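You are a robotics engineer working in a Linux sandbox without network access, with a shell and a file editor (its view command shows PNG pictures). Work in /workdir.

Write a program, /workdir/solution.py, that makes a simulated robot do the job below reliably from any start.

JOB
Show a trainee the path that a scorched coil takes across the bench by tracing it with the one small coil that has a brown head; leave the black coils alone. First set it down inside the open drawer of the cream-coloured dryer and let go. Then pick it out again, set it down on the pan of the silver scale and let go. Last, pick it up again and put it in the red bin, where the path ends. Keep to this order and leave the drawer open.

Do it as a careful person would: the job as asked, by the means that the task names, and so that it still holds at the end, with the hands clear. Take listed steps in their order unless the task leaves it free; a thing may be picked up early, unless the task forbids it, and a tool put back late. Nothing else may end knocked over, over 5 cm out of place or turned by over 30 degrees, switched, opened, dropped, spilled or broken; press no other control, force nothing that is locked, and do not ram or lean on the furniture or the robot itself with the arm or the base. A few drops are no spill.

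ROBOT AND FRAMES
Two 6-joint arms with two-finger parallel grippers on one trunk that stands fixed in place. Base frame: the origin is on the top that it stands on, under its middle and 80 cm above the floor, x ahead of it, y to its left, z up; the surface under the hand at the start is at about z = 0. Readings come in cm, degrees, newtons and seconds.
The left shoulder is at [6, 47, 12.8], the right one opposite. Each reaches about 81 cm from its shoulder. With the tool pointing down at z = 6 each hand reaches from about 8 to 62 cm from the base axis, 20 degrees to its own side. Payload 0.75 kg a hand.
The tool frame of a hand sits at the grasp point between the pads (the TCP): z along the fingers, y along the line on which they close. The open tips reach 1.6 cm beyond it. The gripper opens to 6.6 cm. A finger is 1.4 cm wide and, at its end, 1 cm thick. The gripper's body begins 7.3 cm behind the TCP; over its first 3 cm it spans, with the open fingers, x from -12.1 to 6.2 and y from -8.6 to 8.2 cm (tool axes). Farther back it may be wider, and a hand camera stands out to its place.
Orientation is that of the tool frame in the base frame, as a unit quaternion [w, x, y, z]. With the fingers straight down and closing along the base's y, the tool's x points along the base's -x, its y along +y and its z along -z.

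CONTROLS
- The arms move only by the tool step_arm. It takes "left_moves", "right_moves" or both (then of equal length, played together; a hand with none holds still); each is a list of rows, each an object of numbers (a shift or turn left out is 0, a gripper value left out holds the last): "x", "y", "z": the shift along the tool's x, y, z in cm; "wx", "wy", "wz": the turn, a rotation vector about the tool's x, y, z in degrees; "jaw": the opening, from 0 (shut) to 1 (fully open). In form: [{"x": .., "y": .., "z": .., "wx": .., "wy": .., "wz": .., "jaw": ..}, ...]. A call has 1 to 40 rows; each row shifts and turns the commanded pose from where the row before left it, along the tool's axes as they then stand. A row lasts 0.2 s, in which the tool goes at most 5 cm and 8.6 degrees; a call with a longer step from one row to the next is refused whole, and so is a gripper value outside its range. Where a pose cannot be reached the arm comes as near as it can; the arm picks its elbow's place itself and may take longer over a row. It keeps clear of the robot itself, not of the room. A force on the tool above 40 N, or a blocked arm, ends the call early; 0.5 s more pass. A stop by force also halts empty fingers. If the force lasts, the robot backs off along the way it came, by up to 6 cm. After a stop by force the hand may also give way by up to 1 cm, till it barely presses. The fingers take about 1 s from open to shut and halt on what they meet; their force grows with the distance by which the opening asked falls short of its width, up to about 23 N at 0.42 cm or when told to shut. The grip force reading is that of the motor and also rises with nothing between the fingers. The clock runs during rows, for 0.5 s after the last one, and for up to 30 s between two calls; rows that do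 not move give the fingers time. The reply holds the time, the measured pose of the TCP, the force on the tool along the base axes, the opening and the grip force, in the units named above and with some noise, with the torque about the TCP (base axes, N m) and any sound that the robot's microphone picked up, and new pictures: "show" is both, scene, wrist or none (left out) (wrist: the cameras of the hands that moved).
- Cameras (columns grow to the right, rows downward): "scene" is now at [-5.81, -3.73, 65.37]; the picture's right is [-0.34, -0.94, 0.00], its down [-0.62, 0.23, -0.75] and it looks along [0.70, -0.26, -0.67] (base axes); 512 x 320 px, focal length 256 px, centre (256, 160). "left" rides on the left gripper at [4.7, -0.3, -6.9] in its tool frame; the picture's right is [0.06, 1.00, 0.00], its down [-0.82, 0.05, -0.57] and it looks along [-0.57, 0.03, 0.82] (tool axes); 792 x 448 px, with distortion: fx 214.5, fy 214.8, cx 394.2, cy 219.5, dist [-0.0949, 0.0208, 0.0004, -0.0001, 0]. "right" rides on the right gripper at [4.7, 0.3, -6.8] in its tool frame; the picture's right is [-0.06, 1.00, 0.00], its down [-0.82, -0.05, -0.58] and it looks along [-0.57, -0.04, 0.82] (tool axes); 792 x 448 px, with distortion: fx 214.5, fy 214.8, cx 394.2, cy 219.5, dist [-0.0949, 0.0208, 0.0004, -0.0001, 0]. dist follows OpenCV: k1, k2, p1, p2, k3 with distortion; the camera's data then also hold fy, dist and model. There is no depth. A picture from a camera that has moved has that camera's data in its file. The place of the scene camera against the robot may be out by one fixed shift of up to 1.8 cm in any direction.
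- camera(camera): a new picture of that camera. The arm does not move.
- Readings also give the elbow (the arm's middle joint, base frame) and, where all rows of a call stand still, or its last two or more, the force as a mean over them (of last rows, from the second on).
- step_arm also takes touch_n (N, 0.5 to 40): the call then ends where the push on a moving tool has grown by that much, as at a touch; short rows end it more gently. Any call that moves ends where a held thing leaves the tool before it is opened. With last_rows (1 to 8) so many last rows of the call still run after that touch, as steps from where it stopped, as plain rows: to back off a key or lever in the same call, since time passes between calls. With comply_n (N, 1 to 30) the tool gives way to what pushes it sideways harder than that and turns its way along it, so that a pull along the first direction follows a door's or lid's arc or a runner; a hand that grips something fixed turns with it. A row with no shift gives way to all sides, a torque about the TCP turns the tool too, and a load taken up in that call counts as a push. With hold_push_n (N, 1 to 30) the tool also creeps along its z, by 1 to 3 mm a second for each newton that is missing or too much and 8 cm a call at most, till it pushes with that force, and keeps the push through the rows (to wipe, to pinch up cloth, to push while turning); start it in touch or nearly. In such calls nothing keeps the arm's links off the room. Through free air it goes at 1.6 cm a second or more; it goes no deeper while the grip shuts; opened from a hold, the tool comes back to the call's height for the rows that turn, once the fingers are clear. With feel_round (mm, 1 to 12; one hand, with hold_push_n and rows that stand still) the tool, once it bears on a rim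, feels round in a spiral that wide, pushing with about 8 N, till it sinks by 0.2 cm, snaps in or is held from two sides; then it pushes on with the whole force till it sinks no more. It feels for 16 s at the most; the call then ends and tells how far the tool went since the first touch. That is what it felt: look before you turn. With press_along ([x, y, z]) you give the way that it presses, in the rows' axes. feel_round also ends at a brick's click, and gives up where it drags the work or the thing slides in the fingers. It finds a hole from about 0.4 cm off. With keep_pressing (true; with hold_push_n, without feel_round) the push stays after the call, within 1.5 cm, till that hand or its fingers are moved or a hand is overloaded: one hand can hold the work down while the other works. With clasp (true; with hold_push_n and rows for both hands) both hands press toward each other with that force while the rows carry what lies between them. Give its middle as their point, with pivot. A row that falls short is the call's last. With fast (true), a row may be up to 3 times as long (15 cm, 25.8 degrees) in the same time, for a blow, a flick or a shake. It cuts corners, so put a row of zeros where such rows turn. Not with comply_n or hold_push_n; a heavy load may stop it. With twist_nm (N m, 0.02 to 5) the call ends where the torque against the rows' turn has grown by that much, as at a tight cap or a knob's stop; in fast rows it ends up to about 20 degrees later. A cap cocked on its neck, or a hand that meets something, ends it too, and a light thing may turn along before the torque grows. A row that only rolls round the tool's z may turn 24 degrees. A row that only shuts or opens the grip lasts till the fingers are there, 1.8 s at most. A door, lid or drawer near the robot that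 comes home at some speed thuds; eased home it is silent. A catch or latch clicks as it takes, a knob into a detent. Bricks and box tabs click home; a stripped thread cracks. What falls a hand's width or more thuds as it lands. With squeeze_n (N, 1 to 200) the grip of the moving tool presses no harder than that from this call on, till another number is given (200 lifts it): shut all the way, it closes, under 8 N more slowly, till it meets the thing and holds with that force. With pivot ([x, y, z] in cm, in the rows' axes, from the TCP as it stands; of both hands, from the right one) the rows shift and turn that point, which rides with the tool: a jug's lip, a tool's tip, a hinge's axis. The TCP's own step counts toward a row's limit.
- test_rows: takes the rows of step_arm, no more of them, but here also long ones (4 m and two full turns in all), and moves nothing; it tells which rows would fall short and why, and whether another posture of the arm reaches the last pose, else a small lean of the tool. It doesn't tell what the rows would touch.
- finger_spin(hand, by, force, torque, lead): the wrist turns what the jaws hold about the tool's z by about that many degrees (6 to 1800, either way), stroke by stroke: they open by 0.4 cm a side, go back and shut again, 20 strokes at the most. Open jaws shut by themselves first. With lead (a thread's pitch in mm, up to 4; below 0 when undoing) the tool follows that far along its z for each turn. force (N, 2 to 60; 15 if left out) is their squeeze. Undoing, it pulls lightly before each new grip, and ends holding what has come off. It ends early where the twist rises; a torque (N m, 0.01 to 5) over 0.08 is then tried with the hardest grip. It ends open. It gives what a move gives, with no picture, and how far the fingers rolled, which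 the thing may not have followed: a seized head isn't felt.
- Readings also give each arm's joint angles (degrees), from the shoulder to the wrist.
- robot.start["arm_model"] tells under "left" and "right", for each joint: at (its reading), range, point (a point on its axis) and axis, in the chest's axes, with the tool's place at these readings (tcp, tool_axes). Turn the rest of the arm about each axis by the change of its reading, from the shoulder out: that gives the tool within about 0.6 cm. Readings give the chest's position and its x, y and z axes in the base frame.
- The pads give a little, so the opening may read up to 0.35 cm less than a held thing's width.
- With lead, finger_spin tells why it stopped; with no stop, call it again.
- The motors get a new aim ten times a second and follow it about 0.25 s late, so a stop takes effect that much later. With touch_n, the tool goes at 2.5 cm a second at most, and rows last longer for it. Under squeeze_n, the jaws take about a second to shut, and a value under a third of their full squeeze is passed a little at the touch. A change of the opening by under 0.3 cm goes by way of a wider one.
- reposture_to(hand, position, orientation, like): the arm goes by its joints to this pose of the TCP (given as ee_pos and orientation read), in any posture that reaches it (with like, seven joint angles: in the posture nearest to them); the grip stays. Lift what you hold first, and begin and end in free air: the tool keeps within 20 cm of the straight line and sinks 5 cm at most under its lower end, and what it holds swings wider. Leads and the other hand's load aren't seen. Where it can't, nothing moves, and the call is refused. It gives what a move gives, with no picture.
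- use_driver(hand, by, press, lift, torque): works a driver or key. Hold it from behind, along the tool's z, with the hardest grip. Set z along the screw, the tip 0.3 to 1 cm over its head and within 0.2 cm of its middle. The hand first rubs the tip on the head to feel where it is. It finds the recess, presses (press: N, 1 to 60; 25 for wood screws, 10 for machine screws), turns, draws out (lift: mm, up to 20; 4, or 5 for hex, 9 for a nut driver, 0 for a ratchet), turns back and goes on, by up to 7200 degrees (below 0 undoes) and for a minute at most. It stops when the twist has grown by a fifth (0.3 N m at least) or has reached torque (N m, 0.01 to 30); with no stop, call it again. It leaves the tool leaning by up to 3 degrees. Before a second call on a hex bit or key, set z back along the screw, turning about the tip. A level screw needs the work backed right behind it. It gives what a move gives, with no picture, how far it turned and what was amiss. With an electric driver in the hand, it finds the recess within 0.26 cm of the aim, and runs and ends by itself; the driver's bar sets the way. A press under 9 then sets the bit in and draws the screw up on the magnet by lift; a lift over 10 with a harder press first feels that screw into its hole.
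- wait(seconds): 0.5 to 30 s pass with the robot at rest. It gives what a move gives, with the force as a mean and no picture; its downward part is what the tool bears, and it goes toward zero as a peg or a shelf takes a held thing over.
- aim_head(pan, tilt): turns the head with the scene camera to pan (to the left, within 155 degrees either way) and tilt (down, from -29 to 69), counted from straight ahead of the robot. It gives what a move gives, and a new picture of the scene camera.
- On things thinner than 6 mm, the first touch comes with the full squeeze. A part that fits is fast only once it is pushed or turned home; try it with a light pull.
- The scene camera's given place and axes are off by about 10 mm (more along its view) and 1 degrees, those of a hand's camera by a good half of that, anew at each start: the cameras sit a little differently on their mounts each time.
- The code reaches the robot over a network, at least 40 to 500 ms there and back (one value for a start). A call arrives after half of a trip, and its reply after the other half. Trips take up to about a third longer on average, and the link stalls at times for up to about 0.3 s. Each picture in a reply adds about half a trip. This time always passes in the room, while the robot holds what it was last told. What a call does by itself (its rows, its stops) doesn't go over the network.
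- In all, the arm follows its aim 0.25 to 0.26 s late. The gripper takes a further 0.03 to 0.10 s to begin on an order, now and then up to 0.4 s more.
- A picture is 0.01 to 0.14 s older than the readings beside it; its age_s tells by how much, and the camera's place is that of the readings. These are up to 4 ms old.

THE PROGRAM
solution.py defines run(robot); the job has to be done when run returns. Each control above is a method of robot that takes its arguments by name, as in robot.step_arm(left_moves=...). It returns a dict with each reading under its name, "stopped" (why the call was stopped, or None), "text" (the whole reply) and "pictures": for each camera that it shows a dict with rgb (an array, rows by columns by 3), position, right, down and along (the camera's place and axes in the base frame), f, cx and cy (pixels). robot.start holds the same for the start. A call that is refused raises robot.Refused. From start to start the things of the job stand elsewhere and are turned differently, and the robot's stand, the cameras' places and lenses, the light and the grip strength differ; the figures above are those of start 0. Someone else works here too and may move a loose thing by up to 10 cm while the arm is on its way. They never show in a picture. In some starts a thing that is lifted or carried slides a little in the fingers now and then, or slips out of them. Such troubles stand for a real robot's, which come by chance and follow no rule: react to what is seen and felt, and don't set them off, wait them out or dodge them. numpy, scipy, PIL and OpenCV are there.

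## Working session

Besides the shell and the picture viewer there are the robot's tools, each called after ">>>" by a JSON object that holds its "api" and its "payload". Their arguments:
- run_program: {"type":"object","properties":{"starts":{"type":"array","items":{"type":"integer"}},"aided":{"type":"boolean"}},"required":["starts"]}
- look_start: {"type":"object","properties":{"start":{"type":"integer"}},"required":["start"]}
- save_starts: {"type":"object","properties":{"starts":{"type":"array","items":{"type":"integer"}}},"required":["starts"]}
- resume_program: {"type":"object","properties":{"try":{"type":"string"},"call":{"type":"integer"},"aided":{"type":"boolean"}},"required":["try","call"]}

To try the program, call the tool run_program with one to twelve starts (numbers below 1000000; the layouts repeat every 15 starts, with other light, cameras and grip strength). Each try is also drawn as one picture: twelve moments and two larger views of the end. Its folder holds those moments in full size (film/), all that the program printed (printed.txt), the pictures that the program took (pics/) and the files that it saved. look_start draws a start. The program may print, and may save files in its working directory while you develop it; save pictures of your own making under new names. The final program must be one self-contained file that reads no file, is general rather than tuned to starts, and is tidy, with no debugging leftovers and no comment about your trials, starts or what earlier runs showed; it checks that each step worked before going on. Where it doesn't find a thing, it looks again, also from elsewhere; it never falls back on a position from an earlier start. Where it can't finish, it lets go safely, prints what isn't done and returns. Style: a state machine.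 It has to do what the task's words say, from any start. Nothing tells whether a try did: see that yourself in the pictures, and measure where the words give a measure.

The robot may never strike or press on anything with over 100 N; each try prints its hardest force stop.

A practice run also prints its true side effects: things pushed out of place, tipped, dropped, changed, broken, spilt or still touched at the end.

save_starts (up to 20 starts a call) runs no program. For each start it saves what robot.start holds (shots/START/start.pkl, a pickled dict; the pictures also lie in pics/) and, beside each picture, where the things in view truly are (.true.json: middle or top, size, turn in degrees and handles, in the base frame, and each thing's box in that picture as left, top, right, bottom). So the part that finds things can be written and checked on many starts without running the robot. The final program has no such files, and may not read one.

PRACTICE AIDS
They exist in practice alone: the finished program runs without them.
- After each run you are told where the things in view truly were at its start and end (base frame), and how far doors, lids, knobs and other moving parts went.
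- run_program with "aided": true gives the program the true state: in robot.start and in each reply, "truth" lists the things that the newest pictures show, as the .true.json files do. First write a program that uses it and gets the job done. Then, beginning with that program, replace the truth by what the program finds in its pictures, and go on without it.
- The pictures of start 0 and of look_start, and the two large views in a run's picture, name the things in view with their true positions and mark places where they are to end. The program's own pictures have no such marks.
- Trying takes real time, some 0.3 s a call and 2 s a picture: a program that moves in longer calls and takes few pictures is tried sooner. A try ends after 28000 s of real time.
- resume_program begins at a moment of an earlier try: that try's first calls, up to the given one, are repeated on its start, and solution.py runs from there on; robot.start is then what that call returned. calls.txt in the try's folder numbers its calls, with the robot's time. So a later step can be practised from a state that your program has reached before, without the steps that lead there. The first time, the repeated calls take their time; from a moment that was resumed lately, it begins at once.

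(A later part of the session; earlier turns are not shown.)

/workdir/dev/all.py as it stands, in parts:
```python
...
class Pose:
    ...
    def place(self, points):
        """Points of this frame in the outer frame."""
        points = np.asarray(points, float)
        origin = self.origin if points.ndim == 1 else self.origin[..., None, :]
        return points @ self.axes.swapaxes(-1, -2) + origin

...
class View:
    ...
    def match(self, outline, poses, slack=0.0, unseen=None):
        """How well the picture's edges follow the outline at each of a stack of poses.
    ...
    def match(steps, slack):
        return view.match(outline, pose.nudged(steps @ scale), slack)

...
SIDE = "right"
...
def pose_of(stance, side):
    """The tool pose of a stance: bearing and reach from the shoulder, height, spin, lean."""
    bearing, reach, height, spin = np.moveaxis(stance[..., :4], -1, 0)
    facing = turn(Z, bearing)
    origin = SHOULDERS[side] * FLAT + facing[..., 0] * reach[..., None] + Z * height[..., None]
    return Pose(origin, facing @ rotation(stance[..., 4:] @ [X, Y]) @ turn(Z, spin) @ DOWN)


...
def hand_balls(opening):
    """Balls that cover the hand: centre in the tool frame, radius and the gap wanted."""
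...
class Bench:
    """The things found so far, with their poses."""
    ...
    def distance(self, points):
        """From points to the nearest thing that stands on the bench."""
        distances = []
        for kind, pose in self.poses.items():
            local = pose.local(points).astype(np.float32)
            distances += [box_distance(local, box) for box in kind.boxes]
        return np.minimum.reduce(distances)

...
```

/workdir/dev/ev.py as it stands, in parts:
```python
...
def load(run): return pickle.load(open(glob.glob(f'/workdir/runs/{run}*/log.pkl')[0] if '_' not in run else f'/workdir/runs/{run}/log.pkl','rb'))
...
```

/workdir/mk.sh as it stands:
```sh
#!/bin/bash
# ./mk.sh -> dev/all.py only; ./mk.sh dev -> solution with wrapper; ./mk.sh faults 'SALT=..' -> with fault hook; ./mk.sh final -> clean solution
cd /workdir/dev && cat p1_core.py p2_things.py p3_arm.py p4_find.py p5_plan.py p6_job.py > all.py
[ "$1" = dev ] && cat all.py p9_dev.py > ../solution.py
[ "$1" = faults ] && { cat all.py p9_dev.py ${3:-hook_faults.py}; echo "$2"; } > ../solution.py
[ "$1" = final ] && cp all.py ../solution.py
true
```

```bash
cd /workdir && cat dev/p4_find.py
```

```text
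# ---------------------------------------------------------------- finding things

SEARCH_RADIUS = 15


def spots(view, height, radius, channel, sign, count):
    """The strongest light or dark spots of a radius on a level plane, strongest first."""
    pitch = radius / 6
    xs, ys = np.arange(*WORK_AREA[:2], pitch), np.arange(*WORK_AREA[2:], pitch)
    points = grid(xs, ys, [height]).reshape(len(xs), len(ys), 3)
    pixels = view.project(points)
    level = cv2.GaussianBlur(sign * sample(view.channels[channel], pixels), (0, 0), 2.5)
    rim = [np.roll(level, shift, (0, 1)) for shift in np.int32(np.round(oval(0, 0, 9, 9, 12)))]
    contrast = (level - np.sort(rim, 0)[-4]) * sample(view.clear, pixels)
    peaks = (level == cv2.dilate(level, np.ones((5, 5)))) & (contrast > 0.01)
    return points[peaks][np.argsort(-contrast[peaks])[:count]]


def best_fits(view, outline, poses, slack, doubt, tries=3):
    """Refine the most promising distinct poses of a stack; return (pose, match), best first."""
    promise = np.concatenate([view.match(outline, poses[i:i + 2000], slack)
                              for i in range(0, len(poses.origin), 2000)])
    fits = []
    for _ in range(tries):
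        pose = poses[np.argmax(promise)]
        fits.append(fit(view, outline, pose, doubt, (slack, slack / 2.5, 0)))
        alike = (poses.axes * pose.axes).sum((1, 2)) > 2.8
        promise[alike & (length(poses.origin - pose.origin) < 3)] = -1
    return sorted(fits, key=lambda found: -found[1])


def search(view, kind):
    """Look for a thing anywhere in a view; return its likeliest pose and match."""
    point, radius, *look = kind.spot
    places = spots(view, point[2], radius, *look, count=12)
    if not len(places):
        return None, 0.0
    offsets = np.array([-1, 0, 1]) * radius / 4.5
    which, x, y, yaw = grid(range(len(places)), offsets, offsets, range(0, 360, 6)).T
    poses = level_pose(x, y, yaw)
    poses = poses.moved(places[which.astype(int)] - poses.axes @ point)
    return best_fits(view, kind.outline, poses, 3, (1, 1, 0.4, 0.1, 0.1, 4))[0]


def search_near(view, kind, pose):
    """Look for a thing that stands at a pose or has been shifted from there."""
    offsets, doubt = np.arange(-12, 12.1, 1.5), (0.7, 0.7, 0.6, 0.1, 0.1, 2.5)
    steps = grid(offsets, offsets, [0], [0], [0], range(-40, 41, 8))
    shifted, _ = best_fits(view, kind.outline, pose.nudged(steps), 7.5, doubt)[0]
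    fits = [fit(view, kind.outline, start, doubt, (slack, 3, 1.5, 0), sway=4)
            for start, slack in ((pose, 9), (shifted, 4.5))]
    return max(fits, key=lambda found: found[1] - 0.003 * length(found[0].origin - pose.origin))


def lowest(axes):
    """How far the coil reaches below its ring when turned by axes."""
    return (axes[..., 2, :] @ COIL_HULL.T).min(-1)


def resting(coil, bench):
    """The coil's pose laid on the nearest floor, and exactly in a way of resting if it nearly is."""
    rest = COIL_RESTS[np.argmin(COIL_RESTS @ coil.axes[2])]
    axes = rotation(swing(coil.axes @ rest, -Z)) @ coil.axes if unrest(coil) < 15 else coil.axes
    foot = coil.origin[2] + lowest(coil.axes)
    floor = min(bench.floors_at(coil.place(COIL_MIDDLE)), key=lambda height: abs(height - foot), default=0)
    return Pose(coil.origin * FLAT + (floor - lowest(axes)) * Z, axes)


def unrest(coil):
    """The angle by which the coil is off the nearest way of resting."""
    return angle_between(COIL_RESTS, -coil.axes[2]).min()


def oddness(coil, bench):
    """A handicap for a pose in which the coil leans, floats or is sunk in a floor."""
    afloat = abs(coil.origin[2] - resting(coil, bench).origin[2])
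    return 0.06 * np.clip((unrest(coil) - 8) / 12, 0, 1) + 0.04 * max(afloat - 0.8, 0)


def coil_guesses(view, bench, downs, centre, radius):
    """Poses of the coil on a floor, with one of some directions down and its ring at a brown patch."""
    brown = cv2.GaussianBlur(view.channels[BROWN], (0, 0), 0.7) * view.clear
    axes = rotation(swing(downs, -Z))
    for level, floor in product((0.12, 0.24, 0.36), {floor[5] for floor, _ in bench.floors()}):
        _, _, stats, centres = cv2.connectedComponentsWithStats(np.uint8(brown > level))
        for area, pixel in zip(stats[1:, cv2.CC_STAT_AREA], centres[1:]):
            rings = view.at_height(pixel, floor - lowest(axes))
            size = area * (view.camera.local(rings)[:, 2] / view.focal[0]) ** 2
            apt = (0.3 < size) & (size < 9) & (length((rings - centre) * FLAT) < radius)
            if area > 2 and apt.any() and floor in bench.floors_at(rings[apt].mean(0), 3.5):
                yield from (Pose(rings[apt], turn(Z, yaw) @ axes[apt]) for yaw in range(0, 360, 10))


def fit_coil(view, bench, parts, guesses, slack, play):
    """Refine the best guesses, tilting them by about play; return (pose, merit) pairs."""
    if not guesses:
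        return []
    poses = Pose(np.vstack([g.origin for g in guesses]), np.vstack([g.axes for g in guesses]))
    fits = best_fits(view, np.vstack(parts), poses, slack, (0.4, 0.4, 0.6, play, play, 5), tries=4)
    return [(pose, match - oddness(pose, bench)) for pose, match in fits
            if min(view.match(part, pose[None], unseen=0.1) for part in parts) > 0.25]


def search_coil(views, bench, tumbled):
    """Poses within the arm's reach, likeliest first, at which views from afar seem to show the coil."""
    downs = COIL_RESTS if tumbled else COIL_RESTS[:3]
    fits = [found for view in views for found in fit_coil(
        view, bench, COIL_FROM_AFAR, list(coil_guesses(view, bench, downs, SHOULDERS[SIDE], REACH)), 1.5, 1.5)]
    poses = []
    for pose, _ in sorted(fits, key=lambda found: -found[1]):
        if all(length(pose.origin - other.origin) > 6 for other in poses):
            poses.append(pose)
    return poses


def search_coil_near(view, bench, tumbled, lead):
    """The likeliest pose of the coil in a close view of the place round a lead, and its merit."""
    fits = [(None, 0.0)]
    for downs, play in [(COIL_RESTS, 2), (COIL_LEANS, 6)] if tumbled else [(COIL_RESTS[:3], 1.5)]:
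        guesses = [lead[None], *coil_guesses(view, bench, downs, lead.origin, SEARCH_RADIUS)]
        fits += fit_coil(view, bench, COIL_CLOSE_UP, guesses, 4.5, play)
    return max(fits, key=lambda found: found[1])


def search_held(view, hold):
    """Fit the coil in the tool's frame, allowing for a slide and a swing between the pads."""
    outline, shifts = np.vstack(COIL_CLOSE_UP), np.arange(-0.9, 1, 0.3)
    steps = grid(shifts, [0], shifts, [0], range(-100, 101, 4), [0])
    poses = hold.slid(steps)
    promise = view.match(outline, poses, 3) - 0.03 * length(steps[:, :3]) - 0.0005 * np.abs(steps[:, 4])
    return fit(view, outline, poses[np.argmax(promise)], (0.3, 0.05, 0.4, 1, 3, 1), (3, 1.5, 0))


class Odds:
    """How likely the coil is to lie at each place, if it has left the one where it was expected."""

    def __init__(self, bench, expected):
        self.bench = bench
        places = grid(np.arange(*WORK_AREA[:2], 2.5), np.arange(*WORK_AREA[2:], 2.5), [0])
        places = places[length((places - SHOULDERS[SIDE]) * FLAT) < REACH]
        self.places = np.array([bench.floor_under(place) + 1.5 * Z for place in places])
        self.odds = (np.exp(-self.away(expected) / 7) + 0.002) * (bench.distance(self.places) > 0)

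    def away(self, point):
        return length((self.places - point) * FLAT)

    def next_place(self):
        """The place most worth a look; it counts for less from now on."""
        around = np.array([self.odds[self.away(place) < 8].sum() for place in self.places])
        place = self.places[np.argmax(self.odds * around)]
        self.odds[self.away(place) < 4] *= 0.4
        return place

    def rule_out(self, view, centre):
        """Lower the odds of the places round a centre that a view shows to be empty."""
        shown = sample(view.clear, view.project(self.places[None]))[0] * (self.away(centre) < SEARCH_RADIUS - 3)
        self.odds *= 1 - 0.8 * shown * np.clip(1 - self.bench.hidden(self.places, view.camera.origin), 0, 1)


class HandCamera:
    """The camera on an arm; its place on the hand is measured by the fingers that it sees."""

    def __init__(self, arm):
        self.arm = arm
        self.mount = arm.reading.inverse() @ View(arm.reply["pictures"][arm.side]).camera
        self.best_match = 0.0
        self.view = self.develop()

    def look(self):
        self.arm.rest(show="wrist")
        self.view = self.develop()

    def develop(self):
        view, opening = View(self.arm.reply["pictures"][self.arm.side]), self.arm.opening
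        view.camera = self.mount
        if opening > 3:
            hand, match = fit(view, self.finger_outline(opening), ORIGIN,
                              (0.5, 0.5, 0.7, 0.3, 0.3, 0.5), (9, 4.5, 1.5, 0), 9, sway=0)
            if match > self.best_match:
                self.mount, self.best_match = hand.inverse() @ self.mount, match
        view.camera = self.mount
        self.hide_fingers(view, opening)
        view.camera, view.pivot = self.arm.tool @ self.mount, self.arm.tool.origin
        view.sway = 3.0
        return view

    def view_in_tool_frame(self):
        view = copy(self.view)
        view.camera, view.sway, view.unseen = self.mount, 0.0, 0.1
        return view

    @staticmethod
    def finger_outline(opening):
        corners = np.array([(0.73, 1.9, -1), (0.48, 0.03, 1.6), (-0.48, 0.03, 1.6), (-1.83, 0.4, -2)])
        corners += opening / 2 * Y
        return np.vstack([edge(a, b, X - Z, 0 * Z, SHADE, -1, 0.25, weight)
                          for finger in (corners, corners[::-1] * [1, -1, 1])
                          for a, b, weight in zip(finger, finger[1:], (1, 3, 1))])

    @staticmethod
    def hide_fingers(view, opening):
        corners = np.array([(-2.6, 0.3, -5), (-1.83, 0.25, -2), (-0.5, -0.1, 1.7), (0.6, -0.1, 1.7),
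                            (0.95, 2.6, -2), (2.4, 0.9, -4.3), (2.5, 9, -4.4), (0, 9, -6.5)])
        rim = np.vstack([np.linspace(a, b, 6) for a, b in zip(corners, corners[1:])])
        clear = np.ones(view.clear.shape, np.uint8)
        for sign in (-1, 1):
            pixels = view.project((rim + opening / 2 * Y) * [1, sign, 1])
            skirt = [(pixels[-1, 0], 2000), (pixels[0, 0], 2000)]
            cv2.fillPoly(clear, [np.int32(np.vstack([pixels, skirt]))], 0)
        clear[400:] = 0
        view.clear = cv2.erode(clear, np.ones((5, 5))).astype(np.float32)
```

```bash
cd /workdir && cat dev/p5_plan.py
```

```text
# ---------------------------------------------------------------- choosing poses

HOVER = 6.5
RELEASE_GAP = 2.6
HAND_CAMERA, CLEAR_SIGHT = np.array([4.7, 0, -6.8]), unit(Z - 0.15 * X)


@dataclass(frozen=True)
class Hold:
    """A way to hold the coil: the grip, the coil's pose in the tool frame, the opening before it."""
    grip: Grip
    coil: Pose
    opening: float

    def balls(self):
        return np.vstack([hand_balls(self.grip.width),
                          np.hstack([self.coil.place(COIL_BALLS[:, :3]), COIL_BALLS[:, 3:]])])

    def pinched(self, coil):
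        """This hold on a coil that the pads centre and square as they close on it."""
        axis = coil.axes @ self.grip.axis
        axes = rotation(swing(axis, np.sign(axis[1]) * Y)) @ coil.axes
        point = coil.place(self.grip.point) * (X + Z)
        return replace(self, coil=Pose(point - axes @ self.grip.point, axes))

    def slid(self, steps):
        """The coil's poses after it has shifted and turned about the pinched point."""
        return ORIGIN.moved(self.pinch).nudged(steps) @ self.coil.moved(-self.pinch)

    @property
    def pinch(self):
        return self.coil.place(self.grip.point)

    @property
    def release(self):
        return min(self.grip.width + RELEASE_GAP, FULL_OPENING)


def awkwardness(tools):
    """A mild cost for any tool pose but the one that leans a little away from the shoulder."""
    stance = stance_of(tools, SIDE)
    return (stance[..., 3] / 100) ** 2 + (length(stance[..., 4:] - [0, -25]) / 40) ** 2


def likeness(tools, others):
    return sum(np.exp(-strides(tools, other) / 3) for other in others)


def margin(station, coil):
    """How far inside the rim of a station's floor the coil lies, given in the station's frame."""
    return -box_distance(coil.place(COIL_HULL), (*station.floors[0][:4], -99, 99)).max(-1)


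def choose_placing(bench, station, hold):
    """The best pose for the held coil on a station, in the station's frame, and its cost."""
    floor, shares, tilts = station.floors[0], (-0.25, 0, 0.25), (0, -20, 20, -40, 40)
    rest, tilt, x, y, yaw = grid(range(len(COIL_RESTS)), tilts, shares, shares, range(0, 360, 15)).T
    axes = turn(Z, yaw) @ rotation(swing(COIL_RESTS[rest.astype(int)], -Z)) @ turn(hold.grip.axis, tilt)
    origin = np.stack([x * floor[1], y * floor[3], floor[5] - lowest(axes)], -1)
    coils = Pose(origin - (axes @ COIL_MIDDLE) * FLAT, axes)
    tools = bench.poses[station] @ coils @ hold.coil.inverse()
    cost = REST_COSTS[rest.astype(int)] + np.abs(tilt) / 3 + 3 * np.hypot(x, y) ** 2 + awkwardness(tools)
    cost += 12 * np.clip(1 - margin(station, coils) / 3, 0, 1) ** 2
    downward = tools.axes[:, 2, 2] < -0.3
    cost = cost[downward] + bench.risk(tools[downward], SIDE, hand_balls(hold.release))
    return coils[downward][np.argmin(cost)], cost.min()


def holds_by_cost(bench, coil, misses):
    """The ways to take the coil from where it rests, as (cost, hold), the easiest first."""
    sign, pitch, roll, skew = grid((1, -1), range(-45, 61, 5), (0, -25, 25), (0, -25, 25)).T
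    options = []
    for grip, gap in product(GRIPS, GAP_COSTS):
        axis, opening = coil.axes @ grip.axis, min(grip.width + gap, FULL_OPENING)
        axes = turn(Z, heading(axis) - 90 * sign + skew) @ DOWN @ turn(X, roll) @ turn(Y, -pitch)
        askew = angle_between(axes[..., 1], np.outer(sign, axis))
        tools = Pose(coil.place(grip.point) - grip.depth * axes[..., 2], axes)
        cost = np.max([bench.risk(tools.moved(rise * Z), SIDE, hand_balls(opening)) for rise in (0, 2, HOVER)], 0)
        cost += grip.cost + askew / 4 + GAP_COSTS[gap] + awkwardness(tools) + 4 * likeness(tools, misses)
        eyes = tools.place(HAND_CAMERA) + HOVER * Z
        sight = unit(coil.local(eyes))[:, None] * np.arange(2, 8)[:, None]
        cost += 2 * bench.hidden(coil.origin, eyes) + 5 * (box_distance(sight, COIL_BAR).min(-1) < 1.5)
        options += [(cost[i], Hold(grip, tools[i].inverse() @ coil, opening)) for i in np.flatnonzero(askew < 36)]
    return sorted(options, key=lambda option: option[0])


def choose_hold(bench, coil, station, misses):
    """The best hold for taking the coil to a station, and the cost of taking it up."""
    best, least = None, np.inf
    for cost, hold in holds_by_cost(bench, coil, misses)[:48]:
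        if cost < least:
            total = cost + min(choose_placing(bench, station, hold.pinched(hold.coil))[1], BARRED / 2)
            if total < least:
                best, least = (hold, cost), total
    return best


def choose_vantage(bench, point, distance, axes, balls, misses):
    """A safe tool pose, turned little from axes, in which the hand's camera sees a point, or None.

    The point is to lie about that distance from the camera, in the part of the picture
    that the fingers leave free.
    """
    spin, pitch, away = grid(range(-180, 180, 20), range(-45, 46, 15), (23, 28, 33, 40)).T
    turned = turn(Z, spin) @ axes @ turn(Y, pitch)
    sight = turned @ -CLEAR_SIGHT
    tools = Pose(point + away[:, None] * sight - turned @ HAND_CAMERA, turned)
    cost = (spin / 50) ** 2 + (pitch / 20) ** 2 + np.abs(away - distance) / 8 + 0.5 * awkwardness(tools)
    cost += 3 * bench.hidden(point, point + sight) + (sight[:, 2] > 0.94) + 8 * likeness(tools, misses)
    cost += bench.risk(tools.moved(-SAG * Z), SIDE, balls)
    return tools[np.argmin(cost)] if cost.min() < BARRED else None
```

```bash
cd /workdir && cat dev/p6_job.py
```

```text
# ---------------------------------------------------------------- the job

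HEAD_AIMS = ((-30, 55), (10, 55), (-65, 62), (-10, 40), (45, 62))
PARK_BEARINGS = (0, -25, 25)
SQUEEZE = 15
SURE_OF_COIL = 0.45
SURE_OF_EXPECTED_COIL = 0.37
SURE_OF_HOLD = 0.30
SURE_OF_THING = 0.40
LEADS_PER_SURVEY = 3
LOOKS_PER_COMBING = 7
PARKS_PER_LEG = 4
VISITS_PER_LEG = 10


class Job:
    """The state machine: each state is a method that returns the next state, or None at the end."""

    def __init__(self, robot):
        self.robot = robot
        self.arm = Arm(robot, SIDE)
        self.camera = HandCamera(self.arm)
        self.bench = Bench()
        self.leg = 0              # how many stations are done
        self.coil = None          # where the coil was last seen resting
        self.chosen = None        # how it is meant to lie in the hand
        self.hold = None          # how it lies in the hand while it is held
        self.released = False     # whether it has just been set down on the station
        self.tumbled = False      # whether it may have fallen into an unusual pose
        self.leads = []           # poses at which to look for it
        self.odds = None          # where else to look for it
        self.vain_looks = []      # tool poses from which it was not seen
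        self.misses = []          # tool poses from which a grasp failed
        self.rise = 0.0           # how much too high the station seems to stand, as the hand sags
        self.surveys = 0
        self.visits = Counter()

    def run(self):
        state = self.clear_view
        while state:
            self.visits[self.leg, state] += 1
            if self.visits[self.leg, state] > (PARKS_PER_LEG if state == self.park else VISITS_PER_LEG):
                state = self.give_up
            try:
                state = state()
            except (Halted, self.robot.Refused) as reason:
                print("A move ended early:", reason)
                state = self.recover

    # ------------------------------------------------------------ states

    def clear_view(self):
        """Raise the hands out of the head camera's view of the bench."""
        for arm in (Arm(self.robot, "left"), self.arm):
            if arm.tool.origin[1] < 30:
                start = stance_of(arm.tool, arm.side)
                raised = np.r_[start[0], min(start[1], 45), PARK[2] + 4, start[3], PARK[4:]]
                arm.travel([start, raised, PARK])
        return self.survey

    def park(self):
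        """Move the hand aside for another survey, each time to another side."""
        self.move_to(pose_of(np.r_[PARK_BEARINGS[self.surveys % len(PARK_BEARINGS)], PARK[1:]], SIDE))
        return self.survey

    def survey(self):
        """Find the things on the bench, and leads to the coil, with the head camera."""
        aims = HEAD_AIMS if self.surveys else HEAD_AIMS[:2]
        self.surveys += 1
        views = [View(self.robot.aim_head(pan=pan, tilt=tilt)["pictures"]["scene"]) for pan, tilt in aims]
        for kind in STATIONS + OBSTACLES:
            pose, match = max((search(view, kind) for view in views), key=lambda found: found[1])
            missing = kind in STATIONS and kind not in self.bench.poses
            if match > SURE_OF_THING - 0.04 * missing * (self.surveys - 1):
                self.bench.poses[kind] = levelled(pose)
        if not all(station in self.bench.poses for station in STATIONS):
            return self.park
        if self.hold:
            return self.carry
        self.leads = search_coil(views, self.bench, self.tumbled)[:LEADS_PER_SURVEY]
        if not self.odds:
            self.odds = Odds(self.bench, self.leads[0].origin if self.leads else self.arm.tool.origin)
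        return self.find_coil

    def find_coil(self):
        """Follow the leads with the hand's camera until it sees the coil."""
        while self.leads:
            lead = resting(self.leads.pop(0), self.bench)
            hold, _ = choose_hold(self.bench, lead, self.station, [])
            if self.look_at(lead, self.arm.tool.axes if self.released else (lead @ hold.coil.inverse()).axes):
                return self.check
        return self.comb

    def comb(self):
        """Look wherever the coil may have gone, at the likeliest places first."""
        self.tumbled = True
        for _ in range(LOOKS_PER_COMBING):
            lead = ORIGIN.moved(self.odds.next_place() - COIL_MIDDLE)
            if self.look_at(lead, self.arm.tool.axes):
                return self.check
        return self.park

    def check(self):
        """Count a station as done if the coil has been set down on it."""
        self.bench.poses.setdefault(CLEARING, levelled(self.coil @ ORIGIN.moved(COIL_MIDDLE)))
        released, self.released = self.released, False
        if (released or self.station is STATIONS[-1]) and self.on_station():
            print("The coil is in its place at the", self.station.name)
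            self.leg, self.misses = self.leg + 1, []
        elif released:
            print("The coil has missed the", self.station.name)
            return self.park
        return self.approach if self.leg < len(STATIONS) else self.finish

    def approach(self):
        """Choose a hold and bring the open fingers down over the coil, steering by sight."""
        planned = self.coil
        self.chosen, cost = choose_hold(self.bench, resting(planned, self.bench), self.station, self.misses)
        if cost >= BARRED:
            print("There is no room for the hand at the coil")
            return self.look_again()
        self.arm.grip(self.chosen.opening)
        self.move_to(self.grasp_pose().moved(HOVER * Z))
        if not self.sight_coil(self.coil):
            return self.look_again()
        for height in (3.8, 2.0):
            if strides(self.coil, planned) > 2.5 or length(self.coil.origin - planned.origin) > 3:
                self.withdraw()
                return self.approach
            self.arm.settle(self.grasp_pose().moved(height * Z), 0.3)
            self.track_coil()
        return self.grasp

    def grasp(self):
        """Close on the coil, lift it and make sure that it came along."""
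        goal = self.grasp_pose()
        if length(goal.origin - self.arm.tool.origin) > 3.5:
            return self.look_again()
        self.arm.settle(goal.moved(1.6 * Z), 0.35)
        self.arm.sink(goal.origin[2])
        self.track_coil()
        hold = self.chosen.pinched(self.arm.tool.inverse() @ self.coil)
        if length(hold.pinch - self.chosen.pinch) > 0.9:
            return self.look_again()
        self.arm.grip(0, squeeze_n=SQUEEZE)
        self.hold = hold
        if abs(self.arm.opening - hold.grip.width) < 0.45:
            self.withdraw()
            if self.holding():
                return self.carry
        self.misses.append(self.arm.tool)
        return self.lost

    def carry(self):
        """Take the coil to where the hand's camera sees the station, and measure both afresh."""
        tried = []
        for _ in range(4):
            before = self.bench.poses[self.station]
            placing, _ = choose_placing(self.bench, self.station, self.hold)
            axes = (before @ placing @ self.hold.coil.inverse()).axes
            x0, x1, *_, top = self.station.boxes[0]
            point = before.place([(x0 + x1) / 2, 0, top + 1])
            vantage = choose_vantage(self.bench, point, 28, axes, self.balls(), tried)
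            if not vantage:
                break
            self.move_to(vantage)
            if not self.sight_hold():
                return self.lost
            if not self.locate_station():
                tried.append(vantage)
            elif length(self.bench.poses[self.station].origin - before.origin) < 5:
                return self.set_down
        return self.park

    def set_down(self):
        """Lower the coil onto the station until it rests there, and let go."""
        placing, cost = choose_placing(self.bench, self.station, self.hold)
        if cost >= BARRED:
            return self.regrip
        planned = self.bench.poses[self.station] @ placing @ self.hold.coil.inverse()
        self.move_to(planned.moved(6 * Z))
        if not self.sight_hold():
            return self.lost
        if not self.locate_station():
            return self.carry
        goal = self.bench.poses[self.station] @ placing @ self.hold.coil.inverse()
        if length(goal.origin - planned.origin) > 3 or strides(goal, planned) > 1.5:
            return self.set_down
        if not self.lower(goal.moved(self.rise * Z)):
            self.withdraw()
            return self.carry if self.holding() else self.lost
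        self.released = True
        self.let_go()
        return self.seek(self.coil.origin, self.coil)

    def regrip(self):
        """The station is out of reach with this hold: put the coil aside to take it anew."""
        print("The hand cannot get to the", self.station.name, "as it holds the coil")
        self.put_aside()
        return self.seek(self.coil.origin, self.coil)

    def lost(self):
        """The coil is not properly in the hand: look for it underneath."""
        print("The coil is not in the hand")
        self.let_go()
        return self.seek(self.arm.tool.origin)

    def recover(self):
        """Go on after a move that ended early."""
        self.arm.rest(4)
        if self.hold and not self.holding():
            return self.lost
        if self.coil and not self.hold:
            return self.look_again()
        self.withdraw()
        return self.carry if self.hold else self.park

    def finish(self):
        with suppress(Halted, self.robot.Refused):
            self.move_to(pose_of(PARK, SIDE))
        print("The path is traced")

    def give_up(self):
        """Put the coil aside, clear the hand and say what is left."""
        with suppress(Halted, self.robot.Refused):
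            if self.hold:
                self.put_aside()
        with suppress(Halted, self.robot.Refused):
            if self.hold:
                self.let_go()
            self.withdraw()
        print("Not done:", ", ".join("the coil to the " + station.name for station in STATIONS[self.leg:]))

    # ------------------------------------------------------------ seeing

    @property
    def station(self):
        return STATIONS[self.leg]

    def seek(self, point, *leads):
        """Begin a search for the coil round a point."""
        self.leads, self.odds, self.vain_looks = list(leads), Odds(self.bench, point), []
        return self.find_coil

    def look_again(self):
        """Give up this try at the coil and look at it from farther off."""
        self.misses.append(self.arm.tool)
        self.withdraw()
        return self.seek(self.coil.origin, self.coil)

    def look_at(self, lead, axes):
        """Bring the hand's camera to a lead, if that is safe; True if it sees the coil near there."""
        vantage = choose_vantage(self.bench, lead.place(COIL_MIDDLE), 23, axes, self.balls(), self.vain_looks)
        if not vantage:
            return False
        self.move_to(vantage)
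        if self.sight_coil(lead):
            return True
        self.vain_looks.append(vantage)
        self.odds.rule_out(self.camera.view, lead.origin)
        return False

    def sight_coil(self, lead):
        """Take a picture; True if it shows the coil resting near a lead."""
        self.camera.look()
        pose, merit = search_coil_near(self.camera.view, self.bench, self.tumbled, lead)
        if not pose:
            return False
        expected = strides(pose, lead) < 2 or (self.coil and length(pose.origin - self.coil.origin) < 7)
        if merit < (SURE_OF_EXPECTED_COIL if expected else SURE_OF_COIL):
            return False
        self.coil = pose
        return True

    def track_coil(self):
        """Weigh in another picture of the coil; from close up it may be hidden."""
        before = self.coil
        if self.sight_coil(before) and length(self.coil.origin - before.origin) < 0.8:
            self.coil = self.coil.moved((before.origin - self.coil.origin) / 2)

    def sight_hold(self):
        """Take a picture and follow the coil if it has slid in the fingers; False if it is gone."""
        self.camera.look()
        if not self.holding():
            return False
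        coil, match = search_held(self.camera.view_in_tool_frame(), self.hold)
        change = coil @ self.hold.coil.inverse()
        slid = length(coil.origin - self.hold.coil.origin) > 0.8 or length(rotation_vector(change.axes)) > 4
        if slid and match > SURE_OF_HOLD:
            self.hold = replace(self.hold, coil=coil)
        self.camera.view.cover((self.arm.tool @ self.hold.coil).place(BAR_CORNERS))
        return True

    def locate_station(self):
        """Find the station in the last picture; as it stands level, it shows how the hand is tilted."""
        before = self.bench.poses[self.station]
        pose, _ = search_near(self.camera.view, self.station, before)
        if self.camera.view.support(self.station.outline, pose) < SURE_OF_THING:
            return False
        yaw = wrap(heading(before.axes[:, 0]) - heading(pose.axes[:, 0]))
        unmoved = length(pose.origin - before.origin) < 4 and abs(yaw) < 10
        correction = self.arm.calibrate(swing(pose.axes[:, 2], Z) + yaw * Z, (1.2, 1.2, 2 if unmoved else 1000))
        pivot = self.arm.tool.origin
        pose = Pose(pivot, correction) @ pose.moved(-pivot)
        self.bench.poses[self.station], self.rise = levelled(pose), pose.origin[2]
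        return True

    def on_station(self):
        if length((self.coil.origin - self.bench.poses[self.station].origin) * FLAT) > 15:
            return False
        self.locate_station()
        coil = self.bench.poses[self.station].inverse() @ self.coil
        above_floor = coil.origin[2] + lowest(coil.axes) - self.station.floors[0][5] - self.rise
        return margin(self.station, coil) > -0.5 and abs(above_floor) < 1.5

    def holding(self):
        return self.arm.opening > 0.12

    # ------------------------------------------------------------ handling

    def balls(self):
        return self.hold.balls() if self.hold else hand_balls(self.arm.opening)

    def move_to(self, goal):
        loaded = self.hold is not None
        self.arm.travel(self.bench.route(self.arm.tool, goal, SIDE, self.balls(), loaded), 0.7 if loaded else 1)

    def grasp_pose(self):
        return self.coil @ self.chosen.coil.inverse()

    def withdraw(self):
        """Raise the hand straight up, if it is low."""
        if self.arm.tool.origin[2] < 25:
            self.arm.nudge(6 * Z)

    def lower(self, goal):
        """Lower the hand until the coil rests; False if it does not, or does so too high up."""
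        for height in (3.5, 1.6):
            self.arm.settle(goal.moved(height * Z), 0.35)
        rests = self.arm.sink(goal.origin[2] - 5)
        return rests and self.holding() and self.arm.tool.origin[2] < goal.origin[2] + 1.5

    def put_aside(self):
        """Set the coil down where it was first found."""
        placing, _ = choose_placing(self.bench, CLEARING, self.hold)
        goal = self.bench.poses[CLEARING] @ placing @ self.hold.coil.inverse()
        self.move_to(goal.moved(6 * Z))
        self.lower(goal)
        self.let_go()

    def let_go(self):
        self.coil = self.arm.tool @ self.hold.coil
        opening, self.hold = self.hold.release, None
        self.arm.grip(opening)
        self.withdraw()


def run(robot):
    Job(robot).run()
```

```bash
cd /workdir && cat dev/ed.py && cat dev/p9_dev.py && python - <<'E'
import pickle
d=pickle.load(open('runs/019_start147/guard.pkl','rb'))
print(len(d))
for s,n,t in d[:8]:
    print(s,n,repr(t))
E
tail -60 solution.py
```

```text
def sub(f,a,b,n=1):
    f='/workdir/dev/'+f;s=open(f).read();assert s.count(a)>=1,(f,a);assert n==0 or s.count(a)==n,(f,a,s.count(a));open(f,'w').write(s.replace(a,b))
def between(f,a,b,new):
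    f='/workdir/dev/'+f;s=open(f).read();i=s.index(a);j=s.index(b,i) if b else len(s);open(f,'w').write(s[:i]+new+s[j:])


# ---- development wrapper
import pickle, time as _time
np.set_printoptions(precision=1, suppress=True, linewidth=170)
_EV = []
def _f(p):
    return f"{p.origin} yaw {heading(p.axes[:,0]):.0f} tilt {angle_between(p.axes[:,2],Z):.0f}"
def _truth(job):
    for t in job.arm.reply.get('truth', []):
        if t['name'] == 'coil part' and t['centre'][2] < 25 and t['centre'][1] < 30: return f"TRUE {t['centre']} {t['yaw']} {t.get('tilt')}"
    return ''
def _rec(job, what, **kw):
    r = job.arm.reply
    _EV.append(dict(what=what, reply=r, offsets=job.arm.offsets.copy(), mount=(job.camera.mount.origin, job.camera.mount.axes),
        bench={k.name: (p.origin, p.axes) for k, p in job.bench.poses.items()}, **kw))
_LOG = []
def say(*a):
    _LOG.append(' '.join(str(x) for x in a))
def _wrap():
    for name in 'clear_view park survey find_coil comb check approach grasp carry set_down regrip lost recover finish give_up'.split():
        def make(f, name):
            def g(self):
                say(f"== {name} leg {self.leg} t {self.arm.reply['time']} call {_N[0]} stance {stance_of(self.arm.tool,SIDE)} op {self.arm.opening} {_truth(self)}")
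                _SEQ.append(name); _JOB[:] = [self]
                return f(self)
            g.__name__ = name
            return g
        setattr(Job, name, make(getattr(Job, name), name))
    G = globals()
    def spy(name, show):
        f = G[name]
        def g(*a, **k):
            r = f(*a, **k); show(r, *a, **k); return r
        G[name] = g
    def coil(r, view, bench, tumbled, lead):
        say(f'  search_coil #{len(_EV)} {r[1]:.2f}', _f(r[0]) if r[0] else '', r[0].place(COIL_MIDDLE+[0,0,.7]) if r[0] else '', 'T' * tumbled, _truth(_JOB[0]))
        _rec(_JOB[0], 'coil', known=(lead.origin, lead.axes), fits=[(r[0].origin, r[0].axes, r[1])] if r[0] else [])
    spy('search_coil_near', coil)
    spy('search_coil', lambda r, *a: say('  leads', [_f(p) for p in r]))
    spy('search', lambda r, view, kind: say('  search', kind.name, f"{r[1]:.2f}", r[0] and _f(r[0])))
    spy('choose_vantage', lambda r, b, p, *a: say('  vantage', r and stance_of(r, SIDE), 'on', p))
    def hold(r, bench, coil, station, misses):
        p, c = choose_placing(bench, station, r[0])
        say('  hold', r[0].grip.width, f"{r[0].opening:.1f} cost {r[1]:.1f}", stance_of(coil @ r[0].coil.inverse(), SIDE), f"-> {c:.1f} tilt {angle_between(p.axes[:,2],Z):.0f}", stance_of(bench.poses[station] @ p @ r[0].coil.inverse(), SIDE))
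    spy('choose_hold', hold)
    def near(r, view, kind, before):
        job = _JOB[0]
        say(f"  locate #{len(_EV)} {kind.name} {r[1]:.2f} sup {view.support(kind.outline,r[0]):.2f} {_f(r[0])} lean {swing(r[0].axes[:,2],Z)} was {_f(before)} offsets {job.arm.offsets}")
        _rec(job, 'locate', station=kind.name, fit=(r[0].origin, r[0].axes, r[1]))
    spy('search_near', near)
    def held(p, view, hold):
        job = _JOB[0]; b = hold.coil
        say(f"  held #{len(_EV)} {p[1]:.2f} {p[0].origin} was {b.origin} turn {rotation_vector(p[0].axes @ b.axes.T)} now {_f(job.arm.tool @ p[0])} old {_f(job.arm.tool @ b)}", _truth(job))
        _rec(job, 'held', known=(b.origin, b.axes), fit=(p[0].origin, p[0].axes, p[1]))
    spy('search_held', held)
    st = Arm.step
    def step(self, rows, **o):
        c = self.command; _N[0] += 1
        try: st(self, rows, **o)
        finally: say(f"      step n={len(rows)} t {self.reply['time']} at {np.round(self.reading.origin,2).tolist()} err {np.round(self.reading.origin-c.origin,2).tolist()} rot {rotation_vector(self.reading.axes@c.axes.T)} F {self.reply[self.side+'_contact_force']} op {self.opening}", self.reply['stopped'] or '', [(k, v) for k, v in self.reply.items() if 'sound' in k or 'heard' in k or 'reach' in k or k not in _KEYS and _KEYS.add(k) is None and _N[0] > 8] or '')
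    Arm.step = step
_SEQ, _JOB, _N, _KEYS = [], [], [0], set()
_wrap()
def _hook(job): pass
#HOOK
def run(robot):
    t0 = _time.time(); job = Job(robot); heads = []
    aim = robot.aim_head
    class Proxy:
        def __getattr__(s, k): return getattr(robot, k)
        def aim_head(s, **k):
            _N[0] += 1; r = aim(**k); heads.append(r); return r
    job.robot = Proxy(); _hook(job)
    try: job.run()
    finally:
        print(' '.join(s[:4] for s in _SEQ), f"| {job.arm.reply['time']} s, real {_time.time()-t0:.0f}")
        open('trace.txt', 'w').write('\n'.join(_LOG))
        pickle.dump(dict(start=robot.start, heads=heads, events=_EV), open('log.pkl', 'wb'))
420
[ 71.18216247  20.50463696  24.         -99.63530844  28.71356462
 -17.84927014] 12 "right hand would fall short: row 12 (row 12: the arm would meet the robot's body; short by 2.8 cm and 0.0 degrees; no clear posture reaches the last pose from here; it does with the tool turned by [-12.0, 5.0, 8.0] degrees about the base axes)"
[ 62.3326449   19.27702594  24.         -25.42424182   3.17399601
 -33.48424877] 12 "right hand would fall short: row 12 (row 12: the arm would meet the robot's body; short by 3.7 cm and 0.0 degrees; no clear posture reaches the last pose from here; it does with the tool turned by [-10.0, 11.0, 4.0] degrees about the base axes)"
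[ 95.35131087  16.38143313  24.         -47.67511938  18.45943702
 -18.32428439] 12 "right hand would fall short: row 12 (row 12: the arm would meet the robot's body; short by 5.9 cm and 0.0 degrees; no clear posture reaches the last pose from here; it does with the tool turned by [-28.0, -3.0, 10.0] degrees about the base axes)"
[ 65.34978895  12.34041697  24.         -27.12836379 -18.9788646
 -20.57276628] 12 "right hand would fall short: row 12 (row 12: the arm would meet the robot's body; short by 9.6 cm and 0.0 degrees; no clear posture reaches the last pose from here)"
[95.03646726 13.80408758 24.         -4.14652716 30.76718079 17.89114565] 12 'every row is in reach'
[ 92.47899408  16.41226856  24.         -62.47046287 -21.71827144
  18.34589773] 12 'every row is in reach'
[71.60685855 12.15865612 24.         34.57713155 17.70771932 -1.28481844] 12 "right hand would fall short: row 12 (row 12: the arm would meet the robot's body; short by 8.3 cm and 0.0 degrees; no clear posture reaches the last pose from here)"
[111.72977048  11.39592877  24.           8.00499371  -2.6025035
 -31.57077315] 12 "right hand would fall short: row 12 (row 12: the arm would meet the robot's body; short by 9.8 cm and 0.0 degrees; no clear posture reaches the last pose from here)"
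        return self.arm.opening > 0.12

    # ------------------------------------------------------------ handling

    def balls(self):
        return self.hold.balls() if self.hold else hand_balls(self.arm.opening)

    def move_to(self, goal):
        loaded = self.hold is not None
        self.arm.travel(self.bench.route(self.arm.tool, goal, SIDE, self.balls(), loaded), 0.7 if loaded else 1)

    def grasp_pose(self):
        return self.coil @ self.chosen.coil.inverse()

    def withdraw(self):
        """Raise the hand straight up, if it is low."""
        if self.arm.tool.origin[2] < 25:
            self.arm.nudge(6 * Z)

    def lower(self, goal):
        """Lower the hand until the coil rests; False if it does not, or does so too high up."""
        for height in (3.5, 1.6):
            self.arm.settle(goal.moved(height * Z), 0.35)
        rests = self.arm.sink(goal.origin[2] - 5)
        return rests and self.holding() and self.arm.tool.origin[2] < goal.origin[2] + 1.5

    def put_aside(self):
        """Set the coil down where it was first found."""
        placing, _ = choose_placing(self.bench, CLEARING, self.hold)
        goal = self.bench.poses[CLEARING] @ placing @ self.hold.coil.inverse()
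        self.move_to(goal.moved(6 * Z))
        self.lower(goal)
        self.let_go()

    def let_go(self):
        self.coil = self.arm.tool @ self.hold.coil
        opening, self.hold = self.hold.release, None
        self.arm.grip(opening)
        self.withdraw()


def run(robot):
    Job(robot).run()


def run(robot):
    import pickle
    arm = Arm(robot, SIDE); rng = np.random.default_rng(1); out = []
    start = stance_of(arm.reading, SIDE)
    for n in range(420):
        s = np.r_[rng.uniform(20, 120), rng.uniform(11, 21), 24, rng.uniform(-140, 140), rng.uniform(-32, 32), rng.uniform(-35, 20)]
        mid = s.copy(); mid[1] = 26; mid[2] = 26
        up = start.copy(); up[1:3] = 26, 26
        st = np.vstack([start, np.linspace(up, mid, 10), s, np.r_[s[:2], 1.5, s[3:]]])
        P = pose_of(st, SIDE); steps = P[:-1].inverse() @ P[1:]
        rows = [dict(zip(("x", "y", "z", "wx", "wy", "wz"), r)) for r in np.hstack([steps.origin, rotation_vector(steps.axes)]).tolist()]
        try: out.append((s, len(rows), robot.test_rows(right_moves=rows)['text']))
        except robot.Refused as e: out.append((s, len(rows), 'REFUSED ' + str(e)))
    pickle.dump(out, open('guard.pkl', 'wb'))
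    print(Counter(t[:45] for _, _, t in out).most_common(8))
```

```bash
cd /workdir && ./mk.sh && cat > dev/t55.py <<'E'
import pickle,re,sys
sys.path.insert(0,'/workdir/dev')
from all import *
np.set_printoptions(precision=1,suppress=True,linewidth=170)
d=pickle.load(open('/workdir/runs/019_start147/guard.pkl','rb'))
G=[];F=[]
for s,n,t in d:
    if t.startswith('every'): F.append(np.r_[s[:2],1.5,s[3:]]);continue
    m=re.match(r"right hand would fall short: row 12 \(row 12: the arm would meet the robot's body; short by ([\d.]+) cm and ([\d.]+) deg",t)
    if m: G.append(np.r_[s[:2],1.5+float(m[1]),s[3:]])
G=np.array(G);F=np.array(F)
pickle.dump((G,F),open('/workdir/dev/guard_GF.pkl','wb'))
b=Bench()
def gaps(S,op=6.6):
    T=pose_of(S,SIDE);B=hand_balls(op)
    c=T.place(B[:,:3]); return b.distance(c)-B[:,3],c
g,c=gaps(G)
print(len(G),len(F))
print('guard: min gap percentiles',np.percentile(g.min(1),[0,5,25,50,75,95,100]))
print(Counter(g.argmin(1)))
g2,_=gaps(F)
print('free: min gap',np.percentile(g2.min(1),[0,5,25,50,75,95,100]))
o=np.argsort(-g.min(1))
for i in o[:40]:
    k=g[i].argmin();print(G[i],f'{g[i].min():.1f}',k,c[i,k]-[6,-47,0], pose_of(G[i],SIDE).origin-[6,-47,0])
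E
python dev/t55.py
```

```text
299 110
guard: min gap percentiles [-4.5 -3.5 -2.4 -1.1  0.1  1.6  2.8]
Counter({np.int64(7): 51, np.int64(6): 50, np.int64(12): 46, np.int64(16): 41, np.int64(15): 40, np.int64(11): 23, np.int64(8): 19, np.int64(21): 12, np.int64(19): 5, np.int64(18): 3, np.int64(13): 2, np.int64(3): 2, np.int64(4): 1, np.int64(20): 1, np.int64(0): 1, np.int64(1): 1, np.int64(5): 1})
free: min gap [-0.2  0.6  2.3  3.3  4.6  7.   7.5]
[106.2  15.3   8.8 -63.5 -10.   19.6] 2.8 6 [-2.1 12.3 15.5] [-4.3 14.7  8.8]
[ 28.2  19.6   3.  101.2  24.1  -9. ] 2.8 11 [11.6  2.5 10.5] [17.2  9.2  3. ]
[102.4  15.1   2.9 -36.2 -23.5  12.8] 2.6 12 [-2.5 11.9 14.1] [-3.2 14.7  2.9]
[  69.1   14.2   10.1 -120.7  -29.1   15.8] 2.4 6 [-1.  11.9 14.2] [ 5.1 13.3 10.1]
[ 57.4  17.9   2.3  27.9   9.5 -11.1] 2.4 15 [ 3.3 11.7 11.3] [ 9.6 15.1  2.3]
[25.3 17.2  3.1 36.  32.  -1.9] 2.3 15 [11.1  4.  13.1] [15.6  7.4  3.1]
[ 78.7  19.4   3.5  63.4  -8.6 -10.3] 2.3 15 [-0.5 11.6 11.1] [ 3.8 19.   3.5]
[ 50.   19.1   2.8  -9.3 -14.5 -19.2] 2.2 16 [ 6.1 11.   8. ] [12.3 14.7  2.8]
[ 30.2  14.5  10.2 -40.2  16.    5.1] 2.1 16 [ 9.7  6.5 18.6] [12.6  7.3 10.2]
[ 76.2  19.7   4.7 -84.7 -25.3 -13.3] 2.0 8 [ 1.1 11.3 12.4] [ 4.7 19.1  4.7]
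[ 43.3  18.3   3.2  -4.5  18.4 -15.2] 1.9 16 [9.8 6.7 9.1] [13.3 12.5  3.2]
[ 28.2  20.3   3.6  34.2 -24.5 -28.8] 1.9 21 [ 9.5 11.4 14.7] [17.9  9.6  3.6]
[100.5  13.7   9.1  35.5  19.4  13.9] 1.8 7 [-4.6 11.3 15.9] [-2.5 13.5  9.1]
[ 47.8  20.1   3.6   4.2 -12.6 -25.4] 1.8 21 [ 7.3 12.5 15.9] [13.5 14.9  3.6]
[113.2  18.9   1.9 -83.9 -31.    0.1] 1.7 8 [-7.5 10.4 11.1] [-7.4 17.4  1.9]
[ 53.6  12.9  10.2  47.2 -21.2  18.6] 1.6 1 [4.1 9.1 9.2] [ 7.6 10.4 10.2]
[ 77.5  18.9   5.6   0.5 -17.5 -29.8] 1.6 21 [-1.3 12.6 17.1] [ 4.1 18.4  5.6]
[106.6  14.3   2.2   5.9  18.4   2.9] 1.6 16 [-0.1 10.4  9.5] [-4.1 13.7  2.2]
[ 87.5  20.4   4.9 -74.6  -6.2 -19.9] 1.6 12 [-0.2 10.9 11.3] [ 0.9 20.4  4.9]
[ 65.3  14.9   7.7 -35.   23.3   4.2] 1.5 16 [ 5.4 10.3 16. ] [ 6.2 13.5  7.7]
[ 64.7  17.5   5.3 124.4  21.9  -3.7] 1.3 19 [ 1.4 10.9 16.6] [ 7.5 15.8  5.3]
[21.1 13.   9.4 27.6  4.9 10.3] 1.3 7 [ 9.1  8.3 15.2] [12.2  4.7  9.4]
[ 75.1  18.9   2.3 -86.5  20.7  -4.3] 1.3 12 [ 5.  10.6 10.9] [ 4.8 18.3  2.3]
[ 62.4  20.5   2.8 105.9  -9.1 -15.2] 1.3 15 [ 7.5 10.  10.6] [ 9.5 18.2  2.8]
[ 97.6  15.    9.8 -99.1 -21.3  17.4] 1.3 6 [-4.4 10.8 15.5] [-2.  14.9  9.8]
[ 91.1  21.    6.4 -76.5   6.6 -29.1] 1.3 12 [ 0.6 10.6 11.2] [-0.4 21.   6.4]
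[87.4 12.6  8.5 24.3 27.7 15. ] 1.2 16 [ 5.9 10.  15.2] [ 0.6 12.6  8.5]
[ 27.4  18.5   5.9  41.5 -22.4 -23.5] 1.2 21 [ 9.2 10.6 17.7] [16.4  8.5  5.9]
[ 50.9  15.    8.5 123.5 -19.1  19.4] 1.2 7 [ 8.6  9.  15.4] [ 9.4 11.6  8.5]
[ 23.9  18.7   2.2 -72.8 -10.7  -3.1] 1.2 12 [ 9.9  5.8 11. ] [17.1  7.6  2.2]
[ 99.1  20.3   6.2 -94.9  24.7 -25.5] 1.1 12 [-0.5 10.4 12. ] [-3.2 20.   6.2]
[108.2  13.2   5.4  12.8  29.9   5.2] 1.1 15 [-4.  10.4 16.7] [-4.1 12.6  5.4]
[ 110.6   20.     3.2 -112.7   -7.9   -9.9] 1.1 8 [-6.3 10.3 11. ] [-7.  18.8  3.2]
[ 75.9  14.2   8.9 135.2  -7.3  13.7] 1.1 7 [ 5.9 10.5 15.1] [ 3.4 13.8  8.9]
[ 91.8  18.7   5.3 -89.5 -29.6 -11.3] 1.1 8 [-3.1 10.4 12.8] [-0.6 18.7  5.3]
[101.7  13.8   9.8 -75.8  15.8  17.7] 1.0 6 [ 0.7 10.5 15.6] [-2.8 13.5  9.8]
[ 93.4  12.9   5.7 -30.1 -17.2  11.3] 1.0 12 [ 1.2 10.3 16.8] [-0.8 12.9  5.7]
[  42.4   15.7    2.5 -139.4   11.9   12.6] 1.0 0 [ 7.7 11.   2.5] [11.6 10.6  2.5]
[ 95.2  14.6  10.4  72.1 -29.   17.3] 0.9 7 [-5.2 10.4 15.2] [-1.3 14.5 10.4]
[ 71.2  20.5   4.3 -99.6  28.7 -17.8] 0.9 8 [7.7 9.4 9.8] [ 6.6 19.4  4.3]
```

```bash
cd /workdir && cat > dev/t56.py <<'E'
import pickle,re,sys
sys.path.insert(0,'/workdir/dev')
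from all import *
from scipy.optimize import least_squares
np.set_printoptions(precision=2,suppress=True,linewidth=170)
G,F=pickle.load(open('/workdir/dev/guard_GF.pkl','rb'))
B=hand_balls(6.6)
def cyl(c,R,H,cx=6):
    r=np.hypot(c[...,0]-cx,c[...,1]+47)-R; h=c[...,2]-H
    return np.hypot(np.maximum(r,0),np.maximum(h,0))+np.minimum(np.maximum(r,h),0)
def gap(S,R,H,cx=6):
    return (cyl(pose_of(S,SIDE).place(B[:,:3]),R,H,cx)-B[:,3])
for R in (7,8,9,10):
  for H in (12,15,17,19,21):
    g=gap(G,R,H).min(1);f=gap(F,R,H).min(1)
    print(R,H,np.percentile(g,[0,5,25,50,75,95,100]),'std %.2f'%g.std(),np.percentile(f,[0,5,25,50]))
# where is the base's axis in the tool frame at the guard?
T=pose_of(G,SIDE)
import matplotlib; matplotlib.use('Agg'); import matplotlib.pyplot as plt
E
python dev/t56.py 2>&1 | tail -30
```

```text
7 12 [-1.75 -0.92 -0.06  0.91  1.92  3.48  4.73] std 1.31 [0.91 2.17 3.82 4.92]
7 15 [-3.41 -2.49 -1.42 -0.1   1.09  2.77  3.82] std 1.64 [0.91 2.1  3.79 4.92]
7 17 [-4.5  -3.39 -1.84 -0.48  0.91  2.65  3.82] std 1.84 [0.91 2.1  3.78 4.92]
7 19 [-5.33 -4.13 -2.44 -0.73  0.74  2.47  3.82] std 2.08 [0.91 2.1  3.78 4.92]
7 21 [-5.68 -4.85 -3.06 -0.75  0.74  2.47  3.82] std 2.31 [0.91 2.1  3.78 4.92]
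8 12 [-2.26 -1.39 -0.71  0.1   1.2   2.51  3.74] std 1.22 [-0.09  1.2   2.82  3.92]
8 15 [-3.53 -3.1  -2.17 -1.02  0.12  1.79  2.82] std 1.52 [-0.09  1.1   2.79  3.92]
8 17 [-4.7  -3.97 -2.71 -1.39 -0.07  1.65  2.82] std 1.72 [-0.09  1.1   2.78  3.92]
8 19 [-5.89 -4.78 -3.14 -1.64 -0.24  1.47  2.82] std 1.94 [-0.09  1.1   2.78  3.92]
8 21 [-6.61 -5.57 -3.73 -1.75 -0.26  1.47  2.82] std 2.20 [-0.09  1.1   2.78  3.92]
9 12 [-2.91 -2.05 -1.34 -0.61  0.29  1.71  2.74] std 1.13 [-1.09  0.25  1.82  2.92]
9 15 [-4.1  -3.47 -2.74 -1.75 -0.83  0.81  2.  ] std 1.35 [-1.09  0.1   1.79  2.92]
9 17 [-5.41 -4.49 -3.42 -2.18 -1.04  0.65  1.82] std 1.61 [-1.09  0.1   1.78  2.92]
9 19 [-6.5  -5.39 -3.87 -2.5  -1.22  0.47  1.82] std 1.82 [-1.09  0.1   1.78  2.92]
9 21 [-7.33 -6.13 -4.44 -2.75 -1.26  0.47  1.82] std 2.07 [-1.09  0.1   1.78  2.92]
10 12 [-3.6  -2.68 -1.96 -1.31 -0.54  0.85  2.  ] std 1.03 [-2.09 -0.69  0.82  1.92]
10 15 [-4.75 -3.98 -3.15 -2.44 -1.48 -0.19  1.62] std 1.19 [-2.09 -0.9   0.79  1.92]
10 17 [-5.53 -5.1  -4.17 -3.05 -2.   -0.27  0.82] std 1.49 [-2.09 -0.9   0.78  1.92]
10 19 [-6.7  -5.97 -4.71 -3.44 -2.07 -0.53  0.82] std 1.71 [-2.09 -0.9   0.78  1.92]
10 21 [-7.89 -6.78 -5.14 -3.67 -2.26 -0.53  0.82] std 1.93 [-2.09 -0.9   0.78  1.92]
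Traceback (most recent call last):
  File "/workdir/dev/t56.py", line 19, in <module>
    import matplotlib; matplotlib.use('Agg'); import matplotlib.pyplot as plt
    ^^^^^^^^^^^^^^^^^
ModuleNotFoundError: No module named 'matplotlib'
```

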